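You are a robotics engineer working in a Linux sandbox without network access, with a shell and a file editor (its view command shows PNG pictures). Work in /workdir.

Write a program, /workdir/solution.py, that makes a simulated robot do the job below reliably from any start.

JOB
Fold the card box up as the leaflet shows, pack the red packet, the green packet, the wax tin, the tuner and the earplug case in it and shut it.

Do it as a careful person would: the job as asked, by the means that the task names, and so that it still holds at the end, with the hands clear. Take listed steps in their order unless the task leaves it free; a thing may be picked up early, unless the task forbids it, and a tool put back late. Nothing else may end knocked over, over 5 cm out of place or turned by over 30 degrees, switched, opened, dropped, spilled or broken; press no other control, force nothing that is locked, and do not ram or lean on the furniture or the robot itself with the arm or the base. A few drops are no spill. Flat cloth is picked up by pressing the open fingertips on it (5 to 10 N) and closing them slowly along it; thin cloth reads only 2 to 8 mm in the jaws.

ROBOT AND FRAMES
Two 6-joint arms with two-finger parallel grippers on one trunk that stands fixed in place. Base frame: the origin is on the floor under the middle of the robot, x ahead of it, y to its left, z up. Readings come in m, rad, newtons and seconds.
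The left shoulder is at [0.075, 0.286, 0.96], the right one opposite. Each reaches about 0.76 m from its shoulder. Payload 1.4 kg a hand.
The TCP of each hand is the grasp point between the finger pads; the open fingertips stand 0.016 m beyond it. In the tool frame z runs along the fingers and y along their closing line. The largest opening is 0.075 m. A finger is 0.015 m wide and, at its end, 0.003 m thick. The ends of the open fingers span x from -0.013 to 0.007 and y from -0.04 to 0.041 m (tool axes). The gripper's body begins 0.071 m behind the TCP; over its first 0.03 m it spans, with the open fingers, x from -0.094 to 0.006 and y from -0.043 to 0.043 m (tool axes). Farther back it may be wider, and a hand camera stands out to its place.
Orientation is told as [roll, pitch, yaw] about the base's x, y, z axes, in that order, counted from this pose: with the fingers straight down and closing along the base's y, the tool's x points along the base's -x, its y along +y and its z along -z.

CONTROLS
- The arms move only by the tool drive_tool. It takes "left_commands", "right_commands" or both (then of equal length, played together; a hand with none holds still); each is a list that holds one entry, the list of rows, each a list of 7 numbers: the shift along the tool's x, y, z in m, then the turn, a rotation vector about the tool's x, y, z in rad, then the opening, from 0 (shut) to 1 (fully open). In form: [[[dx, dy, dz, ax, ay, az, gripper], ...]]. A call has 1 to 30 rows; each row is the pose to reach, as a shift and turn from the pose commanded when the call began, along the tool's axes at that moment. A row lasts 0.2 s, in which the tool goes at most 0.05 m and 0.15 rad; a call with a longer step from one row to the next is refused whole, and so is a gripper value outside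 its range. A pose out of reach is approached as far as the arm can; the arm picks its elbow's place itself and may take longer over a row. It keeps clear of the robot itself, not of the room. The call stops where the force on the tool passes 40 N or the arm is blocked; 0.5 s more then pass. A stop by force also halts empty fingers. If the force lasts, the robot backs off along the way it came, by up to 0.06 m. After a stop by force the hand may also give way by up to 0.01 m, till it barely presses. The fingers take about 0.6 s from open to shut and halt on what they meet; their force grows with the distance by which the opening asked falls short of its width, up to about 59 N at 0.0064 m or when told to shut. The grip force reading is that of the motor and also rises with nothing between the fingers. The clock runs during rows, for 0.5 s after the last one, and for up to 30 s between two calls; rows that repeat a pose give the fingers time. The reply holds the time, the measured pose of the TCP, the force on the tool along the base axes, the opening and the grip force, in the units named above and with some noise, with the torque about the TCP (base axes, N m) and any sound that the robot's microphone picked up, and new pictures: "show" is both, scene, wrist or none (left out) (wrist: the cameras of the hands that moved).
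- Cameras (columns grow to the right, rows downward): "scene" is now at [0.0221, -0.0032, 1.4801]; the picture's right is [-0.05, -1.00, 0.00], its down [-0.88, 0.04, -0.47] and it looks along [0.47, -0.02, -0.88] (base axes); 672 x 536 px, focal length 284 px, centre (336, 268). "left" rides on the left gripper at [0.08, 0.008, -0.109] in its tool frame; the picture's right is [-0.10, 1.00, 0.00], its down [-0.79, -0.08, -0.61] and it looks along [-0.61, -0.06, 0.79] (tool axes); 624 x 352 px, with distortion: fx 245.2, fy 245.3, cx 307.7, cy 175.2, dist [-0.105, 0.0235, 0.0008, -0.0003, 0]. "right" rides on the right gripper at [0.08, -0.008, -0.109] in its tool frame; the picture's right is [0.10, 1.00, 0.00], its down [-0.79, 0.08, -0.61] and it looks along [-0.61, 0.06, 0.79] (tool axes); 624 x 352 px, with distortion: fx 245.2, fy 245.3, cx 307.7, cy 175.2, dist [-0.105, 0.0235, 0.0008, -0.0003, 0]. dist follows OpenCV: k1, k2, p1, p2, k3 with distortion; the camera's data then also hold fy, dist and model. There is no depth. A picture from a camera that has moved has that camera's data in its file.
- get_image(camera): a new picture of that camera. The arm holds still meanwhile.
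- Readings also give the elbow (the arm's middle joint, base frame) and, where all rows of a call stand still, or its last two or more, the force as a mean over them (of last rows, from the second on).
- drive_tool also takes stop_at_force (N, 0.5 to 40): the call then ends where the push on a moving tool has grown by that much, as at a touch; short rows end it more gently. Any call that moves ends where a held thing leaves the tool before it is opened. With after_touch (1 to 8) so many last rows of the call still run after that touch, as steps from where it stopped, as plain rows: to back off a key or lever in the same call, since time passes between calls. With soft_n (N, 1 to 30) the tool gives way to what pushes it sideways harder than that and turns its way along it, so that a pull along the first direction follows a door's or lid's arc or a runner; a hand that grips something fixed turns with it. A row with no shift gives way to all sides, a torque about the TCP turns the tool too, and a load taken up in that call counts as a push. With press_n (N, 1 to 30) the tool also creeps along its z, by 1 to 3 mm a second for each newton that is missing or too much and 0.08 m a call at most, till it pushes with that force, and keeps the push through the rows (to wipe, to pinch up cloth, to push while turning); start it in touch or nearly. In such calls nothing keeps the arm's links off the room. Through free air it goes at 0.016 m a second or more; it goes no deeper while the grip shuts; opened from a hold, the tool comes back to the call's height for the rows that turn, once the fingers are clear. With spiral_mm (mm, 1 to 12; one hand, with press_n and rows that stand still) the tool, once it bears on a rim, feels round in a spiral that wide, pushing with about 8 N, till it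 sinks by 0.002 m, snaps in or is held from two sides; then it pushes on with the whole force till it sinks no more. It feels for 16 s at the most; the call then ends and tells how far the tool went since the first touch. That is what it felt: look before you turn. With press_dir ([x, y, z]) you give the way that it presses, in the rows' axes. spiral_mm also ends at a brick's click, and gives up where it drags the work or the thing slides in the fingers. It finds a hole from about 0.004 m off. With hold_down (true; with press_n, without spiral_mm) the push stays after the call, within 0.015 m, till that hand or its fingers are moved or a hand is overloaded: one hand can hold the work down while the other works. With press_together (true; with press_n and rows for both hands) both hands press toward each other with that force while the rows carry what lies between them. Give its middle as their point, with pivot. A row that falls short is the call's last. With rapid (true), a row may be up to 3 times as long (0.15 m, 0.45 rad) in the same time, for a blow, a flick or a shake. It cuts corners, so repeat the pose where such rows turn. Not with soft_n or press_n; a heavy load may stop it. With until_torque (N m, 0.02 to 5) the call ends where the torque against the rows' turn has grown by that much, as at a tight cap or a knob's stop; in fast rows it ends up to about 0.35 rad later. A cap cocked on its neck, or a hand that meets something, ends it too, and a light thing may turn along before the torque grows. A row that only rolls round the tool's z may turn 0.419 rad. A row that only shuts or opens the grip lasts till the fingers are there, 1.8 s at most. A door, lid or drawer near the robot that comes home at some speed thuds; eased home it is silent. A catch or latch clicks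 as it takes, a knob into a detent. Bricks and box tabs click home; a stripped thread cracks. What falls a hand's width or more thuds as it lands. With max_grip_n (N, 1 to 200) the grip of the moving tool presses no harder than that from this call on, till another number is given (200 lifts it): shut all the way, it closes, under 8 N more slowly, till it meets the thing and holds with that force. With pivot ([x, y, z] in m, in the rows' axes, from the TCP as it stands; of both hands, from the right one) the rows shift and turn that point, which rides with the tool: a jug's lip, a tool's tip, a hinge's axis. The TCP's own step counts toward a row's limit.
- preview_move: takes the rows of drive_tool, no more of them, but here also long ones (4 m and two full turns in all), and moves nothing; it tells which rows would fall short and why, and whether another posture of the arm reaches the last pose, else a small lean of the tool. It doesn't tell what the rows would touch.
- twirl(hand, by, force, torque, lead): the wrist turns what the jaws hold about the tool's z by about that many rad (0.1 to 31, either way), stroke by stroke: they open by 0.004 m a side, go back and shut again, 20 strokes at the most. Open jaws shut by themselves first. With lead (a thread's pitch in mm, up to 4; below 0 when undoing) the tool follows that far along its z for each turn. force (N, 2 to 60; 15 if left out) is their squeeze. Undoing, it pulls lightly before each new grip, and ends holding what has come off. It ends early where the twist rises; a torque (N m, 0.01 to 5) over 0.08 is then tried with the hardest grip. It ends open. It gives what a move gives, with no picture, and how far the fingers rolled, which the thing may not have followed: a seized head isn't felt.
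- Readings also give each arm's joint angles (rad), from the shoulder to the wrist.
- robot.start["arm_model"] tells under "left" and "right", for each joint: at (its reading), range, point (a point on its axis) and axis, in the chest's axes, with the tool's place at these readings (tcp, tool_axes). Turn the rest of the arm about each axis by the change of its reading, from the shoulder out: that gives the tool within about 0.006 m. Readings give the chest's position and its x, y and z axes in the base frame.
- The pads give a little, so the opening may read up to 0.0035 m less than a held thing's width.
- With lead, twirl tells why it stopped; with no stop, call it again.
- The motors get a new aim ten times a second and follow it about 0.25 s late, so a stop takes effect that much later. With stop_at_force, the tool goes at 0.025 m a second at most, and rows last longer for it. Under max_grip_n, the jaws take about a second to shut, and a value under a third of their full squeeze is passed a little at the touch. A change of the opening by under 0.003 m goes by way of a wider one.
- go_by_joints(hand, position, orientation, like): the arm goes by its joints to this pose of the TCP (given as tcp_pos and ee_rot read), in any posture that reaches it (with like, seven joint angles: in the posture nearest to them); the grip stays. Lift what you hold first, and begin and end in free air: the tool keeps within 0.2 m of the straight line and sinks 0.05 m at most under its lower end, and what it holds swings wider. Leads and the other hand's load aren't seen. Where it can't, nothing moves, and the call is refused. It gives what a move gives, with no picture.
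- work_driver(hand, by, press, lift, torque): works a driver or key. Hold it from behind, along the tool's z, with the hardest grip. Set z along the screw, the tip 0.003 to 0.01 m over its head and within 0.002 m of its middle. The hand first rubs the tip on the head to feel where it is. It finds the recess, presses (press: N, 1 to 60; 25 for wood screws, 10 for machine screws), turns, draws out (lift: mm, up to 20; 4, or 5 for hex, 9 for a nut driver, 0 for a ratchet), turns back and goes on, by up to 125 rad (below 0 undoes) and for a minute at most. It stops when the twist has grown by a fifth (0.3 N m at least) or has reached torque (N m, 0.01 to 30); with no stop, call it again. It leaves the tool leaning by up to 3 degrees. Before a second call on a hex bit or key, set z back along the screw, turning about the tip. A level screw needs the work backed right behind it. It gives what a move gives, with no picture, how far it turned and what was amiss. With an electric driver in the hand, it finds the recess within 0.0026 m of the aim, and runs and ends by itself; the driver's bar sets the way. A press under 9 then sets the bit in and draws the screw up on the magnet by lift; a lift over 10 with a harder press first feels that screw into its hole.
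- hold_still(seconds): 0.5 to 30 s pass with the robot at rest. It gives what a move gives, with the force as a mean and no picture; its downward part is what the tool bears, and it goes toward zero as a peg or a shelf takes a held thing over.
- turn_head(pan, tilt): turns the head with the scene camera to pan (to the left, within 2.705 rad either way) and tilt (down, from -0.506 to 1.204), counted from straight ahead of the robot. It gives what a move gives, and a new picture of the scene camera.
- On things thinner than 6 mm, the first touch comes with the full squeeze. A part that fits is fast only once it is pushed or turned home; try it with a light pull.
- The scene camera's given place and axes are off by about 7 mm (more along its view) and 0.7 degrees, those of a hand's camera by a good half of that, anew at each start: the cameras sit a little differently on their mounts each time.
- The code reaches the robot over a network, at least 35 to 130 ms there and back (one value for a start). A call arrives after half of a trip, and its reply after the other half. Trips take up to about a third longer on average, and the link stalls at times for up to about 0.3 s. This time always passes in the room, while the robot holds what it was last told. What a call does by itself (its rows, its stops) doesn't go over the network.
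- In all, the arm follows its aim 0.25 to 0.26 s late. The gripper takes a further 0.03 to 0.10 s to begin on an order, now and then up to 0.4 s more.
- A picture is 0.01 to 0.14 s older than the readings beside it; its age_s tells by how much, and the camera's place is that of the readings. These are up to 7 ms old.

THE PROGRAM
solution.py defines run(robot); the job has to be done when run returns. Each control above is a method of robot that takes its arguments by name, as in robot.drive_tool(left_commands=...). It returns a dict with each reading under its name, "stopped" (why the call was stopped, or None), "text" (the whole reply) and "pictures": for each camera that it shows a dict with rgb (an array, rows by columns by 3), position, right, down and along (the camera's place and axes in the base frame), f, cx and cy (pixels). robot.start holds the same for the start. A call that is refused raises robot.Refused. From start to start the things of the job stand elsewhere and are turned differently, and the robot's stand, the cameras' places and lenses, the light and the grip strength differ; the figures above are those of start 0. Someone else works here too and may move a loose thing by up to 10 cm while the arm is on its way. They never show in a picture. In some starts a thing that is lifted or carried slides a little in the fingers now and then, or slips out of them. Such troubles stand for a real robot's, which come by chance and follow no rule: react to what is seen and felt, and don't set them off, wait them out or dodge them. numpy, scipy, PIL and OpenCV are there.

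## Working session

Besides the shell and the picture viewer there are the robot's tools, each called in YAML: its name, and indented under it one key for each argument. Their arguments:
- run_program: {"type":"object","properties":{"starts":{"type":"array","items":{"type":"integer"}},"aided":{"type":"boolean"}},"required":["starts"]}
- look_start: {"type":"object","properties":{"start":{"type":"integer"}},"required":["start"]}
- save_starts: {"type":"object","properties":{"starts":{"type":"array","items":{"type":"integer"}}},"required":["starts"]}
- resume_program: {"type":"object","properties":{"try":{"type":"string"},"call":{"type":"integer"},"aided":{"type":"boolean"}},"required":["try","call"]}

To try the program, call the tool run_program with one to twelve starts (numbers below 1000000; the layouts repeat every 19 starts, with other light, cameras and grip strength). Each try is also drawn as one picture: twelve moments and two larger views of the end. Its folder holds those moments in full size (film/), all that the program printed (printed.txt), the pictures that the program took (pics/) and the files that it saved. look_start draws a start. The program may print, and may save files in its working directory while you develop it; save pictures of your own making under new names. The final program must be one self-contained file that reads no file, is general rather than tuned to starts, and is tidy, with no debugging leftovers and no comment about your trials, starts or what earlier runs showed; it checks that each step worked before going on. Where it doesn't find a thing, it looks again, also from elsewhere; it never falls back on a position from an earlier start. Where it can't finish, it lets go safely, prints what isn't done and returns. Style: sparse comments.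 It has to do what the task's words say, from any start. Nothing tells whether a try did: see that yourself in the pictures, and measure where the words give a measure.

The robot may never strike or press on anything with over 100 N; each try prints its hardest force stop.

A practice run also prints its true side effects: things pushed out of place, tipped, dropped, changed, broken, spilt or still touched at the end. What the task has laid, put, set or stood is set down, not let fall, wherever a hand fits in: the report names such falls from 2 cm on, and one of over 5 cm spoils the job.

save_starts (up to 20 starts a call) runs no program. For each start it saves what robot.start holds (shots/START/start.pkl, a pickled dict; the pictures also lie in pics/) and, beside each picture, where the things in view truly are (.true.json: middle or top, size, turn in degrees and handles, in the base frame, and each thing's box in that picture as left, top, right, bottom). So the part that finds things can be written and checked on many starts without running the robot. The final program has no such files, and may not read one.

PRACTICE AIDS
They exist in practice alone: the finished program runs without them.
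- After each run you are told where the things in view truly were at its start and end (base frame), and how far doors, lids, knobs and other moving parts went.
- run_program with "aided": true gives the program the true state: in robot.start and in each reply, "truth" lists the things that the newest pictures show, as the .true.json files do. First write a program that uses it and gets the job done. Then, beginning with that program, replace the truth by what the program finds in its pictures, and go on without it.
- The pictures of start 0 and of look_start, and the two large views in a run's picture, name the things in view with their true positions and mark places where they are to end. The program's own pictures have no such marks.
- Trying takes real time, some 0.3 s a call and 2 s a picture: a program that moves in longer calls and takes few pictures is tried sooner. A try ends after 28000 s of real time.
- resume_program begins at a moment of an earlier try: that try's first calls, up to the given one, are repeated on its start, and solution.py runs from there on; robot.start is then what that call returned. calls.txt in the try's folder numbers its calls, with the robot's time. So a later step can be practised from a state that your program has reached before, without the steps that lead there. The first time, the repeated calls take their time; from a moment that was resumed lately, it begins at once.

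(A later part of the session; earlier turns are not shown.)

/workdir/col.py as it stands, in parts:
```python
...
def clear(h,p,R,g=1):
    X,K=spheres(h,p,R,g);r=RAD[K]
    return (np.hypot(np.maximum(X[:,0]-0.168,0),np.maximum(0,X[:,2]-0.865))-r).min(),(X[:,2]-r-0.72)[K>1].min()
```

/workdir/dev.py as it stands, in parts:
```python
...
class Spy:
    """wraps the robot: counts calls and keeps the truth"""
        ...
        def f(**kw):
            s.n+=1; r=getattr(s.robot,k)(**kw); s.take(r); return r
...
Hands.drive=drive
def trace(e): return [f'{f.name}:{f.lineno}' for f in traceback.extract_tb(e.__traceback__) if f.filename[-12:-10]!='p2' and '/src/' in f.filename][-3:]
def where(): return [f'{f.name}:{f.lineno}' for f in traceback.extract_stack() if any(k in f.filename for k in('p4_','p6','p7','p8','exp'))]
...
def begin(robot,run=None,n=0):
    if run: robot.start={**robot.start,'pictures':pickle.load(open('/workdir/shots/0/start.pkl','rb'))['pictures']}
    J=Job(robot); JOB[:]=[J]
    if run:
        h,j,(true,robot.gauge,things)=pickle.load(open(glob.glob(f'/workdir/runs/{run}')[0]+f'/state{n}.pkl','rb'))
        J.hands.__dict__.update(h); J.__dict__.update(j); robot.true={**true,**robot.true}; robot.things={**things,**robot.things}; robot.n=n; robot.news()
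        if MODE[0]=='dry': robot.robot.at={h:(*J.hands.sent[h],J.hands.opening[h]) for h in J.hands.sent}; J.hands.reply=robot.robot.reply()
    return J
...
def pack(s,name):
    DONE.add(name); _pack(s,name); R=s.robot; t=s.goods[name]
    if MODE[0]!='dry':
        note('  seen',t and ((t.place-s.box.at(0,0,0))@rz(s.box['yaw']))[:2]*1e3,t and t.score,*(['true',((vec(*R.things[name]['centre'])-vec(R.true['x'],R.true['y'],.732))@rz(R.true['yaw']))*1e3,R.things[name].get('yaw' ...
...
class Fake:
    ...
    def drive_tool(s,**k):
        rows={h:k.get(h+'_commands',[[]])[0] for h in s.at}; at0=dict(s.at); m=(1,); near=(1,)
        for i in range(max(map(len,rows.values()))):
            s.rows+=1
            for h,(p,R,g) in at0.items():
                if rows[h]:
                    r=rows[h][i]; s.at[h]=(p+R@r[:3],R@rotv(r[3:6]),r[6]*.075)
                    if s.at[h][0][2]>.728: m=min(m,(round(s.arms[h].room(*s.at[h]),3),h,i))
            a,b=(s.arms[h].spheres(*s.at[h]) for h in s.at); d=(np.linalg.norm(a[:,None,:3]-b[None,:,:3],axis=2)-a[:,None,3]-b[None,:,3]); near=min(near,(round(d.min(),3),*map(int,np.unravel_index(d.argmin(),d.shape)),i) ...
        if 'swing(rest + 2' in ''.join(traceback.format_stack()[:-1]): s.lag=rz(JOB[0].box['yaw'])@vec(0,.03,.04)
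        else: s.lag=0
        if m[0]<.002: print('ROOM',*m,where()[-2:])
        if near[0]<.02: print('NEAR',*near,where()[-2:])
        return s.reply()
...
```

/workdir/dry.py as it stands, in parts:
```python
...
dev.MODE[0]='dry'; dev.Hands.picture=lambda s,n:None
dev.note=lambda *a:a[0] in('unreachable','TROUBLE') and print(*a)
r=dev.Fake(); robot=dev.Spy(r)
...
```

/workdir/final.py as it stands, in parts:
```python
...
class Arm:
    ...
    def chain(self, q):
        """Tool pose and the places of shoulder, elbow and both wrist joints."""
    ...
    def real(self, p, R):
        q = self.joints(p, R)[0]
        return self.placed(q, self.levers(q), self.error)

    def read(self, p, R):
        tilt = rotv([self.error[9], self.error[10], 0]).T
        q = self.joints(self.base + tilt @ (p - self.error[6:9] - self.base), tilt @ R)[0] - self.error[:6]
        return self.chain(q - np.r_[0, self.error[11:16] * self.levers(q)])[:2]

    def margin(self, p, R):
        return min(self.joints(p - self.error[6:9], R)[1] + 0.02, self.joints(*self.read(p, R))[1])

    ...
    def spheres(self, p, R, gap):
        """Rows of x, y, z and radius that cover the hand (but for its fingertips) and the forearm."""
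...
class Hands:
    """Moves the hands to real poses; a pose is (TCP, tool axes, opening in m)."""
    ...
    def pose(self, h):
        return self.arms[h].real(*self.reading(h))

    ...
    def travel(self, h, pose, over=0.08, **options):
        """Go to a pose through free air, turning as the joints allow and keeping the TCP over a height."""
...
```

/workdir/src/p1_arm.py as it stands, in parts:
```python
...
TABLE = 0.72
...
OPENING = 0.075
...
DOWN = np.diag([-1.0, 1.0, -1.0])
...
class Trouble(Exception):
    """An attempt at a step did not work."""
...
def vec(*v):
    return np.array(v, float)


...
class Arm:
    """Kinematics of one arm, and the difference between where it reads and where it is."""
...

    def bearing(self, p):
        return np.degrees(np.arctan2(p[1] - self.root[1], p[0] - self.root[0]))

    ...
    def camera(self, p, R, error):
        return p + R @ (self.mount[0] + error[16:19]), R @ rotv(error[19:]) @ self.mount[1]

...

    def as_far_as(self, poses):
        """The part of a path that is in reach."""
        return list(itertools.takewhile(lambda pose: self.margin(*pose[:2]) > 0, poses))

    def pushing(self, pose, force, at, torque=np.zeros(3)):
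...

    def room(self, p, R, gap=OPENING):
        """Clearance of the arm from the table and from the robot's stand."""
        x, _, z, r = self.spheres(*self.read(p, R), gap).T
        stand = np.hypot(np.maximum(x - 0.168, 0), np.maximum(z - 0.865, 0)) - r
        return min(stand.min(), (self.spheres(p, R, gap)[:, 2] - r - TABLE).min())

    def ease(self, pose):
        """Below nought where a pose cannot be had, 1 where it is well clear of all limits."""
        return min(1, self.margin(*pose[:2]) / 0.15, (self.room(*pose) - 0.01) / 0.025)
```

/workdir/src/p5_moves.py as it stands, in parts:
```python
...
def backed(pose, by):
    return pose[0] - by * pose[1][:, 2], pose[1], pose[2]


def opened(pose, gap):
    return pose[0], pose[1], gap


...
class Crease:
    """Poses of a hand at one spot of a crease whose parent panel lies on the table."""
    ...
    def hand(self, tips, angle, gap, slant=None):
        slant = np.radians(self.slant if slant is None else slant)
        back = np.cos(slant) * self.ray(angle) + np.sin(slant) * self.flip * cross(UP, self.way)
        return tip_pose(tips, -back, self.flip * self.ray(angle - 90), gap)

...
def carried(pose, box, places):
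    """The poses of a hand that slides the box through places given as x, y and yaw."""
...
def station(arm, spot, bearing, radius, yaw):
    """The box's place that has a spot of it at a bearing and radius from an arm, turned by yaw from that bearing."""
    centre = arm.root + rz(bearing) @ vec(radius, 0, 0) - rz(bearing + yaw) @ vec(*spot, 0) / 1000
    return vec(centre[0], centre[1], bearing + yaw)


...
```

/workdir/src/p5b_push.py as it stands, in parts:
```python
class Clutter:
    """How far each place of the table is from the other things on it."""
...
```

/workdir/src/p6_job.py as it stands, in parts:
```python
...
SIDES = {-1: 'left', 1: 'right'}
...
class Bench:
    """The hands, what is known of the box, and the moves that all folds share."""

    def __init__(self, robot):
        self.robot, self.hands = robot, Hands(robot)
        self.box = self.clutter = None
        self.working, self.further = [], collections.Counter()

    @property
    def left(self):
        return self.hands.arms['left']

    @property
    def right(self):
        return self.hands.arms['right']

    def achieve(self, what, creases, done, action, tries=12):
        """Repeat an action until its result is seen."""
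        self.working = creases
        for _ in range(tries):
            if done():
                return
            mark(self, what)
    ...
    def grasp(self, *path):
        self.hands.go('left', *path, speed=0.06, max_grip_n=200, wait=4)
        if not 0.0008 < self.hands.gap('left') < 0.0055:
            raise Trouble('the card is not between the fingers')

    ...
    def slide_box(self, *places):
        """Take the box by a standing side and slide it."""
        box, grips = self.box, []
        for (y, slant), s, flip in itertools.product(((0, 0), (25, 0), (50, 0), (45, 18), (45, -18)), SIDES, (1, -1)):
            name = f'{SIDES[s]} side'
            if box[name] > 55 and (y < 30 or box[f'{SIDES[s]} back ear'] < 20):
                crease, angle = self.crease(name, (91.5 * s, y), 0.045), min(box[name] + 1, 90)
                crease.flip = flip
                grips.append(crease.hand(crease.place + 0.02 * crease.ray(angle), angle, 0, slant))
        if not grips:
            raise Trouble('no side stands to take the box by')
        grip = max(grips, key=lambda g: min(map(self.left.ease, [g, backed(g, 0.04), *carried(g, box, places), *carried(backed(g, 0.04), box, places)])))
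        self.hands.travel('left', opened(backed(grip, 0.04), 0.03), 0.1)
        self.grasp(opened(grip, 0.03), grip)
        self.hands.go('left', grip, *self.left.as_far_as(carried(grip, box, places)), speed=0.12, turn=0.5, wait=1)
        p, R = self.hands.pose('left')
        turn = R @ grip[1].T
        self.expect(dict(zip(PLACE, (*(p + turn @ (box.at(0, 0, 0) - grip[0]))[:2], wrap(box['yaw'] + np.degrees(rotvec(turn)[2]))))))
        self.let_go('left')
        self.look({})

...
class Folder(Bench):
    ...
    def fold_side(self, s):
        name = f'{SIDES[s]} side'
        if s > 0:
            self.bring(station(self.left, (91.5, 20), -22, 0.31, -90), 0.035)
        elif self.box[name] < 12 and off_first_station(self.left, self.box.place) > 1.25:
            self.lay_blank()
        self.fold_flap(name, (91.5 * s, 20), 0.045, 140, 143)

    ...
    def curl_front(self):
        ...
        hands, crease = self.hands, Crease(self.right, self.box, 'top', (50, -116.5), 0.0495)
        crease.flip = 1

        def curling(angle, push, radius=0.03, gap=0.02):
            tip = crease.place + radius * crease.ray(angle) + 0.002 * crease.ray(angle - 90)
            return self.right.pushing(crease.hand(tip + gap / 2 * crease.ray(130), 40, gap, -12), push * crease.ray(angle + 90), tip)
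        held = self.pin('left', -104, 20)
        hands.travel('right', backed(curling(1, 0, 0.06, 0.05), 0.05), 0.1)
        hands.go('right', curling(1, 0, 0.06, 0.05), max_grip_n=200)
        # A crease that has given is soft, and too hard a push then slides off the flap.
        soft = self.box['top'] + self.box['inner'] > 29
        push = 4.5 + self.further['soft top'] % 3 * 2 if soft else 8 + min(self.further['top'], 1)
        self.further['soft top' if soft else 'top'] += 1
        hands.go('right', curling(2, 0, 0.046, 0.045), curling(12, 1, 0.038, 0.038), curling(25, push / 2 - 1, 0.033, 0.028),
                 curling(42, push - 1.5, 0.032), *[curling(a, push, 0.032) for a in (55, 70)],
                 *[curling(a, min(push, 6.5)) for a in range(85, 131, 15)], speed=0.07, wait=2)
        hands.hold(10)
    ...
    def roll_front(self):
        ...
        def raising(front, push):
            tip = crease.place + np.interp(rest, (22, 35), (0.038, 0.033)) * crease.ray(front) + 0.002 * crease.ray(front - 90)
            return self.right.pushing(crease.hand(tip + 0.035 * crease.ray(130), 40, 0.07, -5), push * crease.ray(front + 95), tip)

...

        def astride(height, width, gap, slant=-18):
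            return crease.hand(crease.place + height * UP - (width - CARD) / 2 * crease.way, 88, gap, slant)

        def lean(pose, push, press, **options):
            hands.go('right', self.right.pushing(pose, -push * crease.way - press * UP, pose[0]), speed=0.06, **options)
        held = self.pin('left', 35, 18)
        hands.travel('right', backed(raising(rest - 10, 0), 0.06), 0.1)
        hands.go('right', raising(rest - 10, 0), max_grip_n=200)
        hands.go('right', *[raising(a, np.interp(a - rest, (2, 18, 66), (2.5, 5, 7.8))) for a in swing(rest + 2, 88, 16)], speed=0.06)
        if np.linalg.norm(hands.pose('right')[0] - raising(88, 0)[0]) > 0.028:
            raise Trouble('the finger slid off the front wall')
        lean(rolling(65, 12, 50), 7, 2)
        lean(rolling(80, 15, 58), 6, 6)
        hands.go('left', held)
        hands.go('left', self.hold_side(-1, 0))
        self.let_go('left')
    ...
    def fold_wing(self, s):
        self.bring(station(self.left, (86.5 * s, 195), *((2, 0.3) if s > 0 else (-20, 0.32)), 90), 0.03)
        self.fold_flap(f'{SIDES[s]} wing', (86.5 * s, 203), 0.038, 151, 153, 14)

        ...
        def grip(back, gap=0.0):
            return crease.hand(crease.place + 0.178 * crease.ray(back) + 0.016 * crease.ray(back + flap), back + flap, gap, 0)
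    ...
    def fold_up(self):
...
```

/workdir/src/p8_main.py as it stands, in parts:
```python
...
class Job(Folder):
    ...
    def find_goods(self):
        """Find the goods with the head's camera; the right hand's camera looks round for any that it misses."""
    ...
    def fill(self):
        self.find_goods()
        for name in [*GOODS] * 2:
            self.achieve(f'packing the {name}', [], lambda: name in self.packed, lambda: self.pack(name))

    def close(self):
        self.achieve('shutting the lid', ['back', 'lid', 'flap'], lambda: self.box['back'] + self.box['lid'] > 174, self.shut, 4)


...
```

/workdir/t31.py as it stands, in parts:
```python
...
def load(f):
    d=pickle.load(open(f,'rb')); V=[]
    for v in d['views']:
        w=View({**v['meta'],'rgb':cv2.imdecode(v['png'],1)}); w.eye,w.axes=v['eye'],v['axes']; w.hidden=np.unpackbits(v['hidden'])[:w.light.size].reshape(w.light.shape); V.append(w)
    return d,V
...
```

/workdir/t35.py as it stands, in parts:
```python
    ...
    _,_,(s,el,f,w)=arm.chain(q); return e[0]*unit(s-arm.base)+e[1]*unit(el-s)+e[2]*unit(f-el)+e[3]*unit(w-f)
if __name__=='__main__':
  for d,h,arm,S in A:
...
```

```bash
cd /workdir && cat > t38.py <<'E'
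from dev import *
h,j,(true,gauge,things)=pickle.load(open('runs/099_start21/state146.pkl','rb'))
a=h['arms']['left']; print((gauge[1]-gauge[0])*1e3, a.error[6:11]*1e3)
for q in ([49.8,45.4,95.7,64.1,127,28.1],[52.7,59.8,84.1,78.7,136.5,34.2],[54.2,65.3,79,85.3,138.9,34.4]):
    p,R,_=a.chain(np.radians(q))
    print(a.spheres(p,R,.026)[17]*1e3,(a.spheres(*a.real(p,R),.026)[17,:3]-(gauge[1]-gauge[0]))*1e3)
import glob
E={}
for d in sorted(glob.glob('runs/0[89]*')):
    st=sorted(glob.glob(d+'/state*.pkl'))
    if not st or 'cal left' not in open(d+'/log.txt').read(): continue
    h,j,(true,gauge,things)=pickle.load(open(st[0],'rb'))
    if gauge is None: continue
    E[int(d.split('start')[1])%19]=[a.error-np.r_[[0]*6,gauge[1]-gauge[0],[0]*13] for a in h['arms'].values()]
for l in sorted(E): print(l,*[f'{np.degrees(e[:6])} {e[6:9]*1e3} {e[11:14]*100}' for e in E[l]])
pickle.dump(E,open('errs.pkl','wb'))
E
python t38.py
```

```text
[-5.3 -0.   0. ] [-38.6   9.2   5.1   1.9 -10.2]
[201.6 107.5 913.1  24. ] [170.7  99.6 889.5]
[202.7  91.3 893.1  24. ] [167.9  89.6 864.5]
[203.9  83.8 891.8  24. ] [166.5  85.7 862.1]
0 [ 0.1 -0.1  1.2  0.9 -1.1 -0.7] [11.   4.   0.5] [1.2 1.4 8. ] [-0.1  0.8 -1.2 -0.8  1.2  3. ] [-11.2   0.5   0.4] [0.7 1.4 6.8]
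1 [ 0.5 -0.5  0.3 -0.5  0.6  1.7] [1.7 2.  0.7] [1.7 1.5 6.2] [-0.8  0.5  0.3  0.7 -1.7  1.6] [ 0.2 -1.   2.2] [0.3 0.9 7. ]
2 [ 0.7 -0.5  0.2 -8.3 -0.5  3.4] [-33.3  10.7   4.5] [2.1 2.7 6.9] [-1.2  0.3 -0.8 -0.2 -0.5 -1.4] [-10.9   4.5   2.1] [1.1 1.5 6.3]
3 [-0.5  0.4  0.3 -0.8 -1.8  1.9] [-1.1  3.5  1.3] [1.4 1.5 8.3] [ 0.3  0.4 -0.2 -1.2  1.1 -0.3] [-5.4  1.   2.7] [0.8 1.4 7.7]
4 [-0.1  0.4 -0.2  0.1  0.6 -1.2] [-0.1 -3.1  0.7] [1.2 1.7 9.8] [ 0.6  0.6 -0.2 -4.6  0.7  1.7] [-16.2  -5.6   7.8] [1.1 1.6 8. ]
5 [ 0.6 -0.3  0.6  1.8  1.7 -1.1] [12.4 -1.7 -0.5] [1.1 1.6 7.6] [-0.2  0.2  0.6  1.1 -0.4  0.9] [ 5.4 -0.8  3. ] [0.9 1.6 7.1]
6 [-0.5  0.1  1.   3.1  0.7  0.5] [19.  -4.   0.1] [0.9 1.5 6.8] [-0.2  0.2 -0.6  5.6 -1.3 -0.1] [26.2 -4.7 -1. ] [1.  1.9 8.1]
7 [-0.4  0.3  0.1  1.1  0.1 -2.6] [ 6.3 -4.8 -1. ] [1.3 1.5 8.6] [-0.3  0.6  0.1  1.7 -2.5  3.9] [10.6 -9.2  1.8] [1.  1.2 5.5]
8 [-0.3  0.1  0.3  3.  -1.7 -0.8] [16.2  3.8 -0.4] [0.9 1.6 9.2] [-0.1  1.2 -0.8 -5.7 -0.1 -1.5] [-26.4  -1.8   6.1] [0.9 1.4 6.4]
9 [-0.1 -0.4  0.8  0.2 -0.7  1.7] [7.5 3.1 1.7] [1.5 1.5 7.8] [-0.6  0.6 -0.2  1.6 -1.9 -1.6] [ 5.  -1.7  0.1] [0.5 1.  3.7]
10 [-0.6  0.3  0.3  0.6 -0.6 -1.5] [ 4.3 -1.8  0.9] [1.  1.6 9.3] [0.5 0.  0.1 3.5 0.2 1.5] [16.6 -2.9  1.2] [0.8 1.5 7.8]
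11 [ 0.7 -0.3  0.3 -1.2  1.7  0.6] [-2.4 -0.7  0.7] [1.5 1.6 7.8] [-0.3  0.6  0.3  1.1  0.3 -1. ] [1.9 2.6 0. ] [0.4 1.2 6.9]
12 [-1.   0.5  0.7 -0.9  0.2 -1.8] [ 0.6 -6.9  3.7] [1.  1.9 8.6] [ 0.3  0.5  0.2  0.2 -0.7 -3.9] [10.4 -1.1  5.6] [0.4 1.4 8.5]
13 [ 0.2 -0.1  0.4  1.2  0.6 -0.7] [ 9.4 -2.4  0.4] [1.6 1.7 8.3] [-0.3  0.8  0.4  1.  -0.6 -2.9] [8.2 0.6 3.9] [1.  1.7 6.9]
14 [ 0.1 -0.1  0.8  1.9  1.4  3.3] [12.8 -1.1  0. ] [1.1 2.  7.4] [ 0.4  0.7  0.5  3.6 -0.6 -3.7] [23.4 -2.   3.1] [0.4 1.5 7.9]
15 [ 1.4  0.4  0.3 -1.3  3.1  0.1] [-0.4 -0.4  3.2] [1.3 2.  6.9] [-0.2  0.4  0.  -0.5  1.2  3.5] [-7.   1.2  2.1] [0.4 1.1 6.3]
16 [-0.2 -0.1  0.6 -5.   1.2  7.3] [-20.5   2.3   3.3] [2.1 1.6 5.8] [ 0.3  0.4 -0.4 -3.4  0.1  0.5] [-11.3  -3.1   3.9] [1.2 1.5 6.2]
17 [-0.3  0.4  0.3 -2.7  0.8 -1.8] [-9.5 -4.4  3.1] [0.8 1.2 8.5] [ 0.3  0.2  0.3 -1.   0.2  3.7] [ 0.7 -5.2  3.4] [0.5 1.  4.9]
18 [-1.   0.4 -0.  -0.3 -3.2  2.6] [-0.6  3.8 -1. ] [1.7 2.1 7.9] [ 0.1  0.7 -0.2 -4.7  1.  -0.7] [-18.3   0.4   5.6] [0.8 1.4 6.2]
```

```bash
cd /workdir && python - <<'E'
s=open('src/p1_arm.py').read()
old=s[s.index("    def room(self"):s.index("    def ease(self")]
new='''    def room(self, p, R, gap=OPENING):
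        """Clearance of the arm from the table, and from the robot's stand both as it reads and as it is."""
        read, real = self.spheres(*self.read(p, R), gap), self.spheres(p, R, gap)
        ahead = self.base + [0.29, 0, -0.16]
        x, _, z, r = np.vstack([read, real + np.r_[ahead - self.real(ahead, DOWN)[0], -0.017]]).T
        stand = np.hypot(np.maximum(x - 0.168, 0), np.maximum(z - 0.865, 0)) - r
        return min(stand.min(), (real[:, 2] - real[:, 3] - TABLE).min())

'''
open('src/p1_arm.py','w').write(s.replace(old,new))
E
cat > sweep.py <<'E'
"""dry runs with the arms' errors of all layouts and with larger made-up ones"""
import dev,traceback,sys,io,contextlib,multiprocessing
from dev import *
dev.MODE[0]='dry'; dev.Hands.picture=lambda s,n:None
dev.note=lambda *a:a[0] in('unreachable','TROUBLE') and print(*a)
E=pickle.load(open('errs.pkl','rb'))
def made(d,side,roll=0,lean=0):
    e=Arm.PRIOR.copy(); e[3]=np.radians(d); e[4]=np.radians(lean); e[5]=np.radians(roll); e[13]=.075
    a=Arm(side); a.error=e; p=vec(.35,.25*a.side,.8); e[6:9]-=a.real(p,DOWN)[0]-p; return e
for d in (-11,-8,-6,6,8,11): E[f'd{d}']=[made(d,'left'),made(d,'right')]
for d in (-7,7): E[f'r{d}']=[made(0,'left',d),made(0,'right',d)]
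for d in (-4,4): E[f'l{d}']=[made(0,'left',0,d),made(0,'right',0,d)]
def one(k):
    out=io.StringIO()
    with contextlib.redirect_stdout(out):
        r=dev.Fake(); robot=dev.Spy(r); dev.DONE.clear()
        try:
            J=begin(robot); J.clutter=Clutter.__new__(Clutter); J.clutter.distance=np.ones((200,260))
            for h,e in zip(('left','right'),E[k]): J.hands.arms[h].error=r.arms[h].error=e
            J.box=Box(*station(J.left,(-91.5,20),-13,.335,-92))
            J.fold_up(); J.find_goods()
            for n in GOODS: r.held=GOODS[n][0][1]/1e3; J.pack(n)
            J.fill(); J.close(); print('ok',robot.n)
        except Exception as e: print('DRY ERR',[f'{f.name}:{f.lineno}' for f in traceback.extract_tb(e.__traceback__)][1:],repr(e))
    L=list(dict.fromkeys(re.sub(r"['\[\],]",'',l)[:150] for l in out.getvalue().split('\n') if l))
    return f'{k}: '+' | '.join(L[:9]+L[9:][-1:])
if __name__=='__main__':
    keys=[k for k in E if str(k) in sys.argv[1:]] or list(E)
    with multiprocessing.Pool(4) as P:
        for l in P.imap(one,keys): print(l,flush=True)
E
nproc; time python sweep.py 1 2 4 6 8 16 d-11 d-8 d-6 d6 d8 d11 r-7 r7 l-4 l4
```

```text
2
4: ROOM 0.001 right 1 achieve:32 curl_front:285 | ROOM 0.001 left 2 fold_flap:169 take_flap:152 | ROOM -0.005 left 3 fold_flap:179 let_go:160 | ROOM -0.004 left 0 fold_flap:180 watch:49 | DRY ERR pack:108 pack:83 Trouble(it is not between the fingers)
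1: ok 372
6: ROOM -0.005 left 2 fold_flap:169 take_flap:152 | ROOM -0.009 left 3 fold_flap:179 let_go:160 | ROOM -0.009 left 0 fold_flap:180 watch:49 | ROOM 0.001 left 2 fold_flap:169 take_flap:152 | ok 373
8: NEAR 0.016 17 19 1 roll_front:372 lean:352 | ROOM 0.0 left 2 fold_flap:169 take_flap:152 | ROOM -0.005 left 3 fold_flap:179 let_go:160 | ROOM -0.005 left 0 fold_flap:180 watch:49 | DRY ERR pack:108 pack:83 Trouble(it is not between the fingers)
2: DRY ERR pack:108 pack:83 Trouble(it is not between the fingers)
16: DRY ERR pack:108 pack:83 Trouble(it is not between the fingers)
d-11: ROOM -0.001 right 1 achieve:32 roll_front:355 | unreachable (8 10 array(441.3 207.7 795.1) array(-0.4 55.7 74.6 67.9 70.1 68.5)) | TROUBLE the left hand cannot reach achieve:32 roll_front:364 hold_side:304 | locking the front wall: the left hand cannot reach | DRY ERR fold_up:479 achieve:38 Failure(locking the front wall)
d-8: ROOM 0.001 right 1 achieve:32 curl_front:290 | DRY ERR pack:108 pack:83 Trouble(it is not between the fingers)
d-6: ROOM -0.001 right 1 achieve:32 curl_front:285 | ROOM -0.001 right 0 achieve:32 curl_front:290 | DRY ERR pack:108 pack:83 Trouble(it is not between the fingers)
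d6: ROOM -0.003 left 2 fold_flap:169 take_flap:152 | ROOM -0.008 left 4 fold_flap:179 let_go:160 | ROOM -0.008 left 0 fold_flap:180 watch:49 | ok 373
d8: ROOM 0.0 left 2 fold_flap:169 take_flap:152 | ROOM -0.006 left 2 fold_flap:169 take_flap:152 | ROOM -0.01 left 3 fold_flap:179 let_go:160 | ROOM -0.01 left 0 fold_flap:180 watch:49 | ROOM 0.001 left 2 fold_flap:169 take_flap:152 | ok 374
d11: ROOM -0.004 left 2 fold_flap:169 take_flap:152 | ROOM -0.009 left 2 fold_flap:169 take_flap:152 | ROOM -0.012 left 4 fold_flap:179 let_go:160 | ROOM -0.012 left 0 fold_flap:180 watch:49 | ROOM -0.001 left 2 fold_flap:169 take_flap:152 | ok 375
r-7: ROOM 0.001 left 2 fold_flap:169 take_flap:152 | ROOM -0.006 left 4 fold_flap:179 let_go:160 | ROOM -0.006 left 0 fold_flap:180 watch:49 | ok 372
r7: NEAR 0.017 17 17 1 roll_front:367 lean:352 | NEAR 0.013 17 17 1 roll_front:368 lean:352 | NEAR 0.011 17 17 0 roll_front:369 lean:352 | NEAR 0.017 17 17 0 roll_front:370 lean:352 | ok 372
l-4: NEAR 0.017 17 17 1 roll_front:368 lean:352 | NEAR 0.018 17 17 0 roll_front:369 lean:352 | ok 372
l4: ROOM -0.001 left 2 fold_flap:169 take_flap:152 | ROOM -0.007 left 3 fold_flap:179 let_go:160 | ROOM -0.004 left 0 fold_flap:180 watch:49 | unreachable (18 22 array( 599.2 -239.1  800.1) array(  0.2  77.5  22.2  76.7  55.2 -83.7)) | DRY ERR pack:108 pack:76 approach:69 travel:112 go:96 move:58 Trouble(the right hand cannot reach)
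real	1m20.964s
user	2m39.474s
sys	0m0.277s
```

```bash
cd /workdir && python - <<'E'
s=open('dev.py').read()
s=s.replace("if s.at[h][0][2]>.728: m=min(m,(round(s.arms[h].room(*s.at[h]),3),h,i))","if s.at[h][0][2]>.728: m=min(m,(round(s.arms[h].room(*s.arms[h].real(*s.at[h][:2]),s.at[h][2]),3),h,i))")
s=s.replace("a,b=(s.arms[h].spheres(*s.at[h]) for h in s.at);","a,b=(s.arms[h].spheres(*s.arms[h].real(*s.at[h][:2]),s.at[h][2]) for h in s.at);")
open('dev.py','w').write(s)
s=open('sweep.py').read()
s=s.replace("J.pack(n)","J.further[n]=4; J.pack(n)").replace("Pool(4)","Pool(2)")
open('sweep.py','w').write(s)
E
time python sweep.py 1 2 4 6 8 16 d-11 d-8 d-6 d6 d8 d11 r-7 r7 l-4 l4
```

```text
4: ROOM -0.003 left 3 fold_flap:179 let_go:160 | ROOM -0.001 left 0 fold_flap:180 watch:49 | ok 372
1: ok 372
6: ok 373
8: ok 372
2: ROOM -0.002 left 2 fold_flap:169 take_flap:152 | ROOM -0.003 left 19 fold_flap:169 take_flap:151 | ROOM -0.007 left 0 fold_flap:169 take_flap:152 | ROOM -0.003 left 0 take_flap:155 grasp:140 | ROOM -0.003 left 0 fold_wing:386 fold_flap:172 | ROOM 0.001 left 8 fold_wing:386 fold_flap:178 | ROOM -0.007 left 3 fold_flap:179 let_go:160 | ROOM -0.001 left 0 fold_flap:180 watch:49 | ROOM -0.007 left 1 fold_flap:169 take_flap:152 | ok 372
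16: ROOM -0.002 left 4 fold_flap:179 let_go:160 | ROOM 0.001 left 0 fold_flap:180 watch:49 | ok 372
d-11: ROOM -0.004 left 3 fold_flap:167 lift_flap:131 | ROOM -0.007 left 1 fold_flap:169 take_flap:152 | ROOM -0.007 left 0 take_flap:155 grasp:140 | ROOM -0.007 left 0 fold_side:240 fold_flap:172 | ROOM -0.003 left 3 roll_front:333 lift_flap:131 | unreachable (8 10 array(441.3 207.7 795.1) array(-0.4 55.7 74.6 67.9 70.1 68.5)) | TROUBLE the left hand cannot reach achieve:32 roll_front:364 hold_side:304 | locking the front wall: the left hand cannot reach | DRY ERR fold_up:479 achieve:38 Failure(locking the front wall)
d-8: ROOM -0.0 left 2 fold_flap:169 take_flap:152 | ROOM 0.001 left 19 fold_flap:169 take_flap:151 | ROOM -0.007 left 1 fold_flap:169 take_flap:152 | ROOM -0.001 left 0 take_flap:155 grasp:140 | ROOM -0.001 left 0 fold_wing:386 fold_flap:172 | ROOM -0.009 left 4 fold_flap:179 let_go:160 | ROOM -0.006 left 2 fold_flap:169 take_flap:152 | ok 372
d-6: ROOM -0.001 left 2 fold_flap:169 take_flap:152 | ROOM -0.007 left 3 fold_flap:179 let_go:160 | ok 372
d6: ok 373
d8: ok 374
d11: ROOM -0.006 right 4 raise_back:412 pin:227 | ok 375
r-7: ROOM -0.004 left 4 fold_flap:179 let_go:160 | ROOM -0.004 left 0 fold_flap:180 watch:49 | ok 372
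r7: ok 372
l-4: ok 372
l4: ROOM -0.004 left 3 fold_flap:179 let_go:160 | ROOM -0.001 left 0 fold_flap:180 watch:49 | unreachable (18 22 array( 599.2 -239.1  800.1) array(  0.2  77.5  22.2  76.7  55.2 -83.7)) | DRY ERR pack:108 pack:76 approach:69 travel:112 go:96 move:58 Trouble(the right hand cannot reach)
real	1m38.441s
user	3m9.965s
sys	0m0.313s
```

```bash
cd /workdir && cat > t39.py <<'E'
from sweep import *
F={'right side':((91.5,20),-22,.31,-90,0,140,.045),'left side':((-91.5,20),-13,.335,-92,0,140,.045),'flap':((-20,249.5),12,.29,0,0,120,.0375),'right wing':((86.5,195),2,.3,90,14,151,.038),'left wing':((-86.5,195),-20,.32,90,14,151,.038)}
for k in (4,'d-6',2,'d-11','d8'):
    a=Arm('left'); a.error=E[k][0]; print(k)
    for name,(spot,b,r,yaw,sl,to,L) in F.items():
        o=[]
        for db,dr in((0,0),(0,.01),(0,.02),(0,.03),(4,.01),(8,.01),(-15,-.04)):
            box=Box(*station(a,spot,b+db,r+dr,yaw)); c=Crease(a,box,name,(spot[0],spot[1]+8*('wing' in name)),L); c.slant=max(c.slant,sl)
            P=[c.grip(x,y,.026) for x,y in((36,L+.015),(36,.017),(60,.017),(90,.017),(95,.057),(to,.017))]
            o.append(f"{min(a.room(*p) for p in P)*1e3:3.0f}/{np.degrees(min(a.margin(*p[:2]) for p in P)):3.0f}/s{c.slant:<2d}")
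        print('  ',name.ljust(10),*o,sep='  ')
E
python t39.py
```

```text
4
    right side   14/ 18/s0    17/ 16/s0    17/ 15/s0    17/ 14/s0    17/ 16/s0    17/ 16/s0   -24/ 22/s0 
    left side    17/ 11/s0    17/ 10/s0    17/ 17/s5    17/ 15/s5    17/ 10/s0    17/ 10/s0    -7/ 17/s0 
    flap         17/ 22/s0    17/ 21/s0    17/ 20/s0    17/ 18/s0    17/ 21/s0    14/ 21/s0    17/ 25/s0 
    right wing    8/ 31/s14    8/ 30/s14    8/ 30/s14    8/ 29/s14    8/ 30/s14    8/ 30/s14  -24/ 31/s14
    left wing     4/ 28/s14    8/ 28/s14    8/ 28/s14    8/ 27/s14    8/ 28/s14    8/ 28/s14  -38/ 30/s14
d-6
    right side    9/ 12/s0    17/ 11/s0    17/  9/s0    17/ 16/s5    17/ 11/s0    17/ 11/s0   -24/ 16/s0 
    left side    17/ 14/s5    17/ 12/s5    17/ 11/s5    17/  9/s5    17/ 12/s5    17/ 12/s5    -9/ 11/s0 
    flap         17/ 16/s0    17/ 15/s0    17/ 14/s0    17/ 12/s0    17/ 15/s0     6/ 15/s0    17/ 20/s0 
    right wing    8/ 30/s14    8/ 29/s14    8/ 29/s14    8/ 29/s14    8/ 29/s14    8/ 29/s14  -24/ 31/s14
    left wing    -1/ 29/s14    8/ 29/s14    8/ 28/s14    8/ 28/s14    8/ 29/s14    8/ 29/s14  -38/ 31/s14
2
    right side   -1/ 10/s0    -0/ 16/s5     9/ 15/s5    17/ 14/s5    15/ 16/s5    17/ 16/s5   -24/ 14/s0 
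    left side    17/ 11/s5    17/ 10/s5    17/  9/s5    17/ 16/s10   17/ 10/s5    17/ 10/s5    -7/  9/s0 
    flap         15/ 14/s0    17/ 13/s0    17/ 12/s0    17/ 18/s5    11/ 13/s0    -4/ 13/s0     9/ 18/s0 
    right wing    8/ 29/s14    8/ 29/s14    8/ 29/s14    8/ 28/s14    8/ 29/s14    8/ 29/s14  -24/ 31/s14
    left wing    -7/ 30/s14   -2/ 29/s14    8/ 29/s14    8/ 29/s14    8/ 29/s14    8/ 29/s14  -36/ 31/s14
d-11
    right side   -7/ 14/s5    -7/ 13/s5    -2/ 12/s5     7/ 11/s5     4/ 13/s5    17/ 13/s5   -24/ 11/s0 
    left side    17/  9/s5    17/ 16/s10   17/ 15/s10   17/ 14/s10   17/ 16/s10   17/ 16/s10  -20/ 13/s5 
    flap          5/ 11/s0     4/ 17/s5    14/ 16/s5    17/ 15/s5    -7/ 17/s5    -7/ 17/s5    -2/ 15/s0 
    right wing    8/ 30/s14    8/ 29/s14    8/ 29/s14    8/ 29/s14    8/ 29/s14   -3/ 29/s14  -24/ 31/s14
    left wing    -7/ 29/s14   -7/ 29/s14   -3/ 28/s14    6/ 28/s14    0/ 29/s14    8/ 29/s14  -37/ 31/s14
d8
    right side   17/ 18/s0    17/ 17/s0    17/ 15/s0    17/ 14/s0    17/ 17/s0    17/ 17/s0   -24/ 22/s0 
    left side    17/ 12/s0    17/ 10/s0    17/ 17/s5    17/ 16/s5    17/ 10/s0    17/ 10/s0     5/ 18/s0 
    flap         17/ 22/s0    17/ 21/s0    17/ 20/s0    17/ 19/s0    17/ 21/s0    17/ 21/s0    17/ 26/s0 
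    right wing    8/ 30/s14    8/ 29/s14    8/ 29/s14    8/ 28/s14    8/ 29/s14    8/ 29/s14  -16/ 31/s14
    left wing     8/ 29/s14    8/ 29/s14    8/ 28/s14    8/ 28/s14    8/ 29/s14    8/ 29/s14  -32/ 30/s14
```

```bash
cd /workdir && grep -H -E "curl_front:28[45]" runs/09[79]*/trace.txt | cut -c6-140; python - <<'E'
import json,glob
for f in sorted(glob.glob('/workdir/runs/098_start200/pics/*'))[:400:25]: print(f.split('/')[-1],end=' ')
E
sed -n 195,226p runs/098_start200/calls.txt | tr '\n' ';'; ls runs/098_start200
```

```text
097_start59/trace.txt:334 curl_front:284 r(42,-201,51) e(3,-3,-0) F(-0,-0,2) g49.8/0 
097_start59/trace.txt:335 curl_front:285 r(54,-162,24) e(4,-2,4) F(-1,-4,4) g49.8/0 
097_start62/trace.txt:170 curl_front:284 r(39,-199,51) e(-0,-1,-0) F(0,-2,2) g50.3/0 
097_start62/trace.txt:171 curl_front:285 r(51,-160,25) e(1,0,5) F(-1,-4,4) g50.3/0 
097_start63/trace.txt:181 curl_front:284 r(40,-200,51) e(1,-2,0) F(-1,-3,3) g50.0/0 
097_start63/trace.txt:182 curl_front:285 r(51,-160,23) e(1,0,3) F(-1,-5,2) g50.0/0 
097_start64/trace.txt:202 curl_front:284 r(39,-202,50) e(-0,-4,-1) F(-2,-2,2) g50.2/0 
097_start64/trace.txt:203 curl_front:285 r(51,-161,25) e(1,-0,5) F(-0,-3,3) g50.2/0 
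097_start65/trace.txt:187 curl_front:284 r(39,-201,49) e(-0,-3,-2) F(-1,-2,2) g50.1/0 
097_start65/trace.txt:188 curl_front:285 r(50,-161,23) e(-0,-0,3) F(-2,-4,4) g50.1/0 
097_start69/trace.txt:178 curl_front:284 r(38,-200,53) e(-1,-2,2) F(0,-1,2) g50.1/0 
097_start69/trace.txt:179 curl_front:285 r(51,-162,25) e(1,-1,5) F(-1,-4,2) g50.1/0 
097_start70/trace.txt:173 curl_front:284 r(40,-201,53) e(0,-3,2) F(1,-1,2) g49.7/0 
097_start70/trace.txt:174 curl_front:285 r(49,-162,24) e(-1,-1,4) F(-0,-3,2) g49.7/0 
097_start72/trace.txt:193 curl_front:284 r(40,-200,49) e(0,-2,-2) F(0,-1,2) g50.2/0 
097_start72/trace.txt:194 curl_front:285 r(53,-161,23) e(3,-0,4) F(-3,-8,6) g50.2/0 
097_start74/trace.txt:189 curl_front:284 r(39,-200,51) e(-0,-2,-0) F(-0,-4,3) g50.2/0 
097_start74/trace.txt:190 curl_front:285 r(51,-161,24) e(1,-1,4) F(-1,-4,4) g50.2/0 
097_start77/trace.txt:176 curl_front:284 r(39,-201,51) e(-1,-3,-0) F(-1,-1,3) g49.3/0 
097_start77/trace.txt:177 curl_front:285 r(51,-161,24) e(1,-0,4) F(-0,-3,2) g49.3/0 
099_start200/trace.txt:217 curl_front:284 r(38,-201,52) e(-1,-3,1) F(-2,-4,3) g50.1/0 
099_start200/trace.txt:218 curl_front:285 r(50,-162,25) e(-0,-2,5) F(-1,-5,4) g50.1/0 
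099_start21/trace.txt:281 curl_front:284 r(39,-201,54) e(-1,-3,3) F(-0,-3,2) g50.0/0 
099_start21/trace.txt:282 curl_front:285 r(49,-160,25) e(-1,1,5) F(-0,-4,4) g50.0/0 
099_start211/trace.txt:211 curl_front:284 r(39,-200,51) e(-1,-2,-0) F(1,-1,3) g50.2/0 
099_start211/trace.txt:212 curl_front:285 r(50,-161,23) e(-0,-1,3) F(-2,-5,4) g50.2/0 
099_start40/trace.txt:215 curl_front:284 r(39,-200,51) e(-1,-2,0) F(-1,-3,3) g50.2/0 
099_start40/trace.txt:216 curl_front:285 r(50,-161,23) e(-0,-0,3) F(0,-1,3) g50.2/0 
000_left.json 027_left.png 084_right.json 139_scene.png 191_right.json 229_right.png 303_left.json 364_left.png 438_scene.json 489_scene.png 537_right.json 575_right.png 616_left.json 673_scene.png 727_scene.json 799_right.png 195 509.0 s get_image;196 509.1 s get_image;197 513.2 s drive_tool;198 514.0 s drive_tool;199 514.8 s drive_tool;200 515.6 s drive_tool;201 516.4 s drive_tool;202 517.2 s drive_tool;203 519.4 s drive_tool;204 525.6 s drive_tool;205 527.1 s drive_tool;206 528.7 s drive_tool;207 530.3 s drive_tool;208 532.0 s drive_tool;209 533.7 s drive_tool;210 535.8 s drive_tool;211 539.0 s drive_tool;212 539.1 s get_image;213 539.2 s get_image;214 539.3 s get_image;215 543.6 s drive_tool;216 545.4 s drive_tool;217 549.4 s drive_tool;218 550.8 s drive_tool;219 552.4 s drive_tool;220 553.7 s drive_tool;221 555.1 s drive_tool;222 556.5 s drive_tool;223 557.7 s drive_tool;224 559.1 s drive_tool;225 563.1 s drive_tool;226 563.9 s go_by_joints;calls.txt
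film
film.png
pics
printed.txt
solution.py
```

```bash
cd /workdir && python - <<'E'
s=open('src/p6_job.py').read()
def rep(a,b):
    global s
    assert s.count(a)==1,a
    s=s.replace(a,b)
rep("""        grip = max(grips, key=lambda g: min(map(self.left.ease, [g, backed(g, 0.04), *carried(g, box, places), *carried(backed(g, 0.04), box, places)])))
        self.hands.travel('left', opened(backed(grip, 0.04), 0.03), 0.1)
        self.grasp(opened(grip, 0.03), grip)
        self.hands.go('left', grip, *self.left.as_far_as(carried(grip, box, places)), speed=0.12, turn=0.5, wait=1)
""","""
        def ease(pose):
            return min(self.left.ease(pose), self.left.ease(backed(pose, 0.04)))
        paths = [self.left.as_far_as([grip, *carried(grip, box, places)], 0.045) for grip in grips]
        path = max(paths, key=lambda path: min(map(ease, path), default=-99) + len(path), default=[])
        if not path:
            raise Trouble('no standing side is in reach to take the box by')
        grip = path[0]
        self.hands.travel('left', opened(backed(grip, 0.04), 0.03), 0.1)
        self.grasp(opened(grip, 0.03), grip)
        self.hands.go('left', *path, speed=0.12, turn=0.5, wait=1)
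""")
rep("""        if not grips:
            raise Trouble('no side stands to take the box by')
""","")
rep("hands.go('right', curling(1, 0, 0.06, 0.05), max_grip_n=200)","hands.go('right', curling(1, 0, 0.06, 0.05), speed=0.05, max_grip_n=200)")
rep("hands.go('right', raising(rest - 10, 0), max_grip_n=200)","hands.go('right', raising(rest - 10, 0), speed=0.08, max_grip_n=200)")
rep("station(self.left, (91.5, 20), -22, 0.31, -90)","station(self.left, (91.5, 20), -22, 0.31 + self.left.tucked, -90)")
rep("(-20, 0.32)), 90)","(-20, 0.325 + self.left.tucked)), 90)")
open('src/p6_job.py','w').write(s)
s=open('src/p1_arm.py').read()
rep('''    def as_far_as(self, poses):
        """The part of a path that is in reach."""
        return list(itertools.takewhile(lambda pose: self.margin(*pose[:2]) > 0, poses))
''','''    def as_far_as(self, poses, retreat=0.0):
        """The part of a path that is in reach, and leaves the hand a way back along its fingers."""
        return list(itertools.takewhile(lambda pose: min(self.margin(*backed(pose, by)[:2]) for by in (0, retreat)) > 0, poses))
''')
rep('''    def bearing(self, p):
''','''    @property
    def tucked(self):
        """How much nearer to the robot the wrist's offset brings the hand's camera."""
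        return max(0, -0.17 * self.error[3])

    def bearing(self, p):
''')
open('src/p1_arm.py','w').write(s)
E
cat > t40.py <<'E'
from sweep import *
for k in (4,'d-6',2,'d-11','d8'):
    a=Arm('left'); a.error=E[k][0]; print(k)
    box=Box(.35+a.error[6],.195+a.error[7],9); goal=station(a,(-22,-116.5),-20,.3,8); print(box.place*[1e3,1e3,1],goal*[1e3,1e3,1])
    for (y, slant), s, flip,angle in itertools.product(((0, 0), (25, 0), (50, 0), (45, 18), (45, -18)), SIDES, (1, -1),(74,82)):
        c=Crease(a,box,f'{SIDES[s]} side',(91.5*s,y),.045); c.flip=flip
        g=c.hand(c.place+.02*c.ray(angle),angle,0,slant); P=[g,*carried(g,box,[(box.place+goal)/2,goal])]
        m=[min(a.margin(*p[:2]),a.margin(*backed(p,.04)[:2])) for p in P]; r=[min(a.room(*p),a.room(*backed(p,.04))) for p in P]
        if min(m)>-.2 and min(r)>-.01 and (k in(2,'d-11') or min(m)>.15 and angle==74 and min(r)>.02): print('  ',y,slant,s,flip,angle,np.degrees(m)[[0,-1]],np.array(r)[[0,-1]]*1e3)
E
python t40.py
```

```text
4
[349.9 191.9   9. ] [387.6 303.7 -12. ]
   0 0 1 1 74 [13.2  9.1] [59.8 59.8]
   45 18 1 -1 74 [10.1 11. ] [58. 58.]
d-6
[326.2 198.5   9. ] [363.9 310.3 -12. ]
2
[316.7 205.7   9. ] [354.3 317.5 -12. ]
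   0 0 -1 1 82 [-6.6 28.4] [ 0.7 37.8]
   0 0 -1 -1 74 [26.8 12. ] [-4.   4.4]
   0 0 -1 -1 82 [32.  15.7] [13.  26.4]
   0 0 1 1 74 [5.4 1.3] [59.8 59.8]
   0 0 1 1 82 [20.2 18.2] [62.8 62.8]
   0 0 1 -1 74 [11.  -2.8] [59.8 59.8]
   0 0 1 -1 82 [14.2 15.5] [62.8 62.8]
   25 0 -1 1 82 [ 0.4 31.8] [-4.7 43.4]
   25 0 -1 -1 74 [21.7  6.1] [-8.9  9.4]
   25 0 -1 -1 82 [27.3  8.7] [10.6 31.3]
   25 0 1 1 74 [7.5 0.7] [59.8 59.8]
   25 0 1 1 82 [21.9 17.5] [62.8 62.8]
   25 0 1 -1 74 [11.8 -5.3] [59.8 59.8]
   25 0 1 -1 82 [17.6 14. ] [62.8 62.8]
   50 0 -1 1 82 [ 8.5 35.7] [-9.8 49.1]
   50 0 -1 -1 82 [22.9  2.2] [ 6.7 36.5]
   50 0 1 1 74 [ 9.1 -0.3] [59.8 59.8]
   50 0 1 1 82 [23.3 14.3] [62.8 62.8]
   50 0 1 -1 74 [12.4 -9.2] [59.8 59.8]
   50 0 1 -1 82 [21.2 12.1] [62.8 62.8]
   45 18 1 1 82 [29.4  6. ] [61. 61.]
   45 18 1 -1 74 [3.  3.1] [58. 58.]
   45 18 1 -1 82 [10.4 20.9] [61. 61.]
   45 -18 -1 -1 74 [34.2 11. ] [-1.  12.4]
   45 -18 -1 -1 82 [38.6 18.3] [10.1 29.2]
   45 -18 1 1 74 [-1.8  7.4] [44.1 44.1]
   45 -18 1 1 82 [12.2 21.7] [46.6 46.6]
   45 -18 1 -1 82 [28.2 -2.1] [46.6 46.6]
d-11
[305.2 201.7   9. ] [342.8 313.4 -12. ]
   0 0 -1 1 82 [-7.7 28.1] [-7.6 31.8]
   0 0 -1 -1 74 [26.6 11.8] [-9.4 -1.9]
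   0 0 -1 -1 82 [31.8 19. ] [ 3.7 21.2]
   0 0 1 1 74 [ 2.8 -1.3] [59.8 59.8]
   0 0 1 1 82 [17.6 15.6] [62.8 62.8]
   0 0 1 -1 74 [ 8.4 -5.4] [59.8 59.8]
   0 0 1 -1 82 [13.  12.9] [62.8 62.8]
   25 0 -1 -1 82 [27.  12.1] [-0.2 26.5]
   25 0 1 1 74 [ 4.9 -1.9] [59.8 59.8]
   25 0 1 1 82 [19.3 15.2] [62.8 62.8]
   25 0 1 -1 74 [ 9.2 -7.9] [59.8 59.8]
   25 0 1 -1 82 [16.5 11.4] [62.8 62.8]
   50 0 -1 -1 82 [22.6  5.6] [-1.  32.1]
   50 0 1 1 74 [ 6.5 -2.9] [59.8 59.8]
   50 0 1 1 82 [20.7 14.5] [62.8 62.8]
   50 0 1 -1 82 [20.   9.6] [62.8 62.8]
   45 18 1 1 82 [26.8  3.4] [61. 61.]
   45 18 1 -1 74 [0.4 0.6] [58. 58.]
   45 18 1 -1 82 [ 9.2 18.3] [61. 61.]
   45 -18 -1 -1 74 [34.  10.7] [-6.5  6.5]
   45 -18 -1 -1 82 [38.3 19.9] [ 2.3 23.2]
   45 -18 1 1 74 [-4.5  4.8] [44.1 44.1]
   45 -18 1 1 82 [ 9.6 20.8] [46.6 46.6]
   45 -18 1 -1 82 [27.1 -4.8] [46.6 46.6]
d8
[383.9 189.9   9. ] [421.6 301.7 -12. ]
   0 0 -1 -1 74 [27.1 12.4] [22.2 52.2]
   0 0 1 1 74 [13.2  9. ] [59.8 59.8]
   45 18 1 -1 74 [10.8 10.8] [58. 58.]
   45 -18 -1 -1 74 [34.1 11.7] [21.3 44.1]
```

```bash
cd /workdir && python - <<'E'
s=open('src/p6_job.py').read()
def rep(a,b):
    global s
    assert s.count(a)==1,a
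    s=s.replace(a,b)
rep("min(box[name] + 1, 90)","np.clip(box[name] + 1, 80, 90)")
rep("default=-99) + len(path)","default=-99) + 0.2 * len(path)")
open('src/p6_job.py','w').write(s)
s=open('sweep.py').read()
s=s.replace("def one(k):","""_bring=Bench.bring
def bring(s,place,within=.02):
    _bring(s,place,within); d=(s.box.place-place)*[1e3,1e3,1]
    if np.abs(d).max()>8 and 'roll_front' not in str(where()): print('OFF',d.round(),where()[-1])
Bench.bring=bring
def one(k):""")
open('sweep.py','w').write(s)
E
time python sweep.py 1 2 4 8 16 17 18 d-8 d-6 d6 d8 l4
```

```text
18: ok 372
4: ok 372
1: ok 372
8: ok 372
17: ok 372
2: ROOM -0.007 right 19 achieve:32 shut:452 | ROOM -0.006 right 0 achieve:32 shut:453 | ROOM -0.004 right 0 achieve:32 shut:455 | ROOM -0.007 right 1 achieve:32 shut:458 | ROOM 0.001 right 2 achieve:32 shut:465 | ROOM -0.005 right 2 achieve:32 shut:466 | ok 372
16: ok 372
d-8: ok 372
d-6: ok 372
d6: ok 373
d8: ok 374
l4: ROOM 0.001 left 3 fold_flap:179 let_go:160 | unreachable (18 22 array( 599.2 -239.1  800.1) array(  0.2  77.5  22.2  76.7  55.2 -83.7)) | DRY ERR pack:108 pack:76 approach:69 travel:112 go:96 move:58 Trouble(the right hand cannot reach)
real	1m11.234s
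user	2m19.223s
sys	0m0.233s
```

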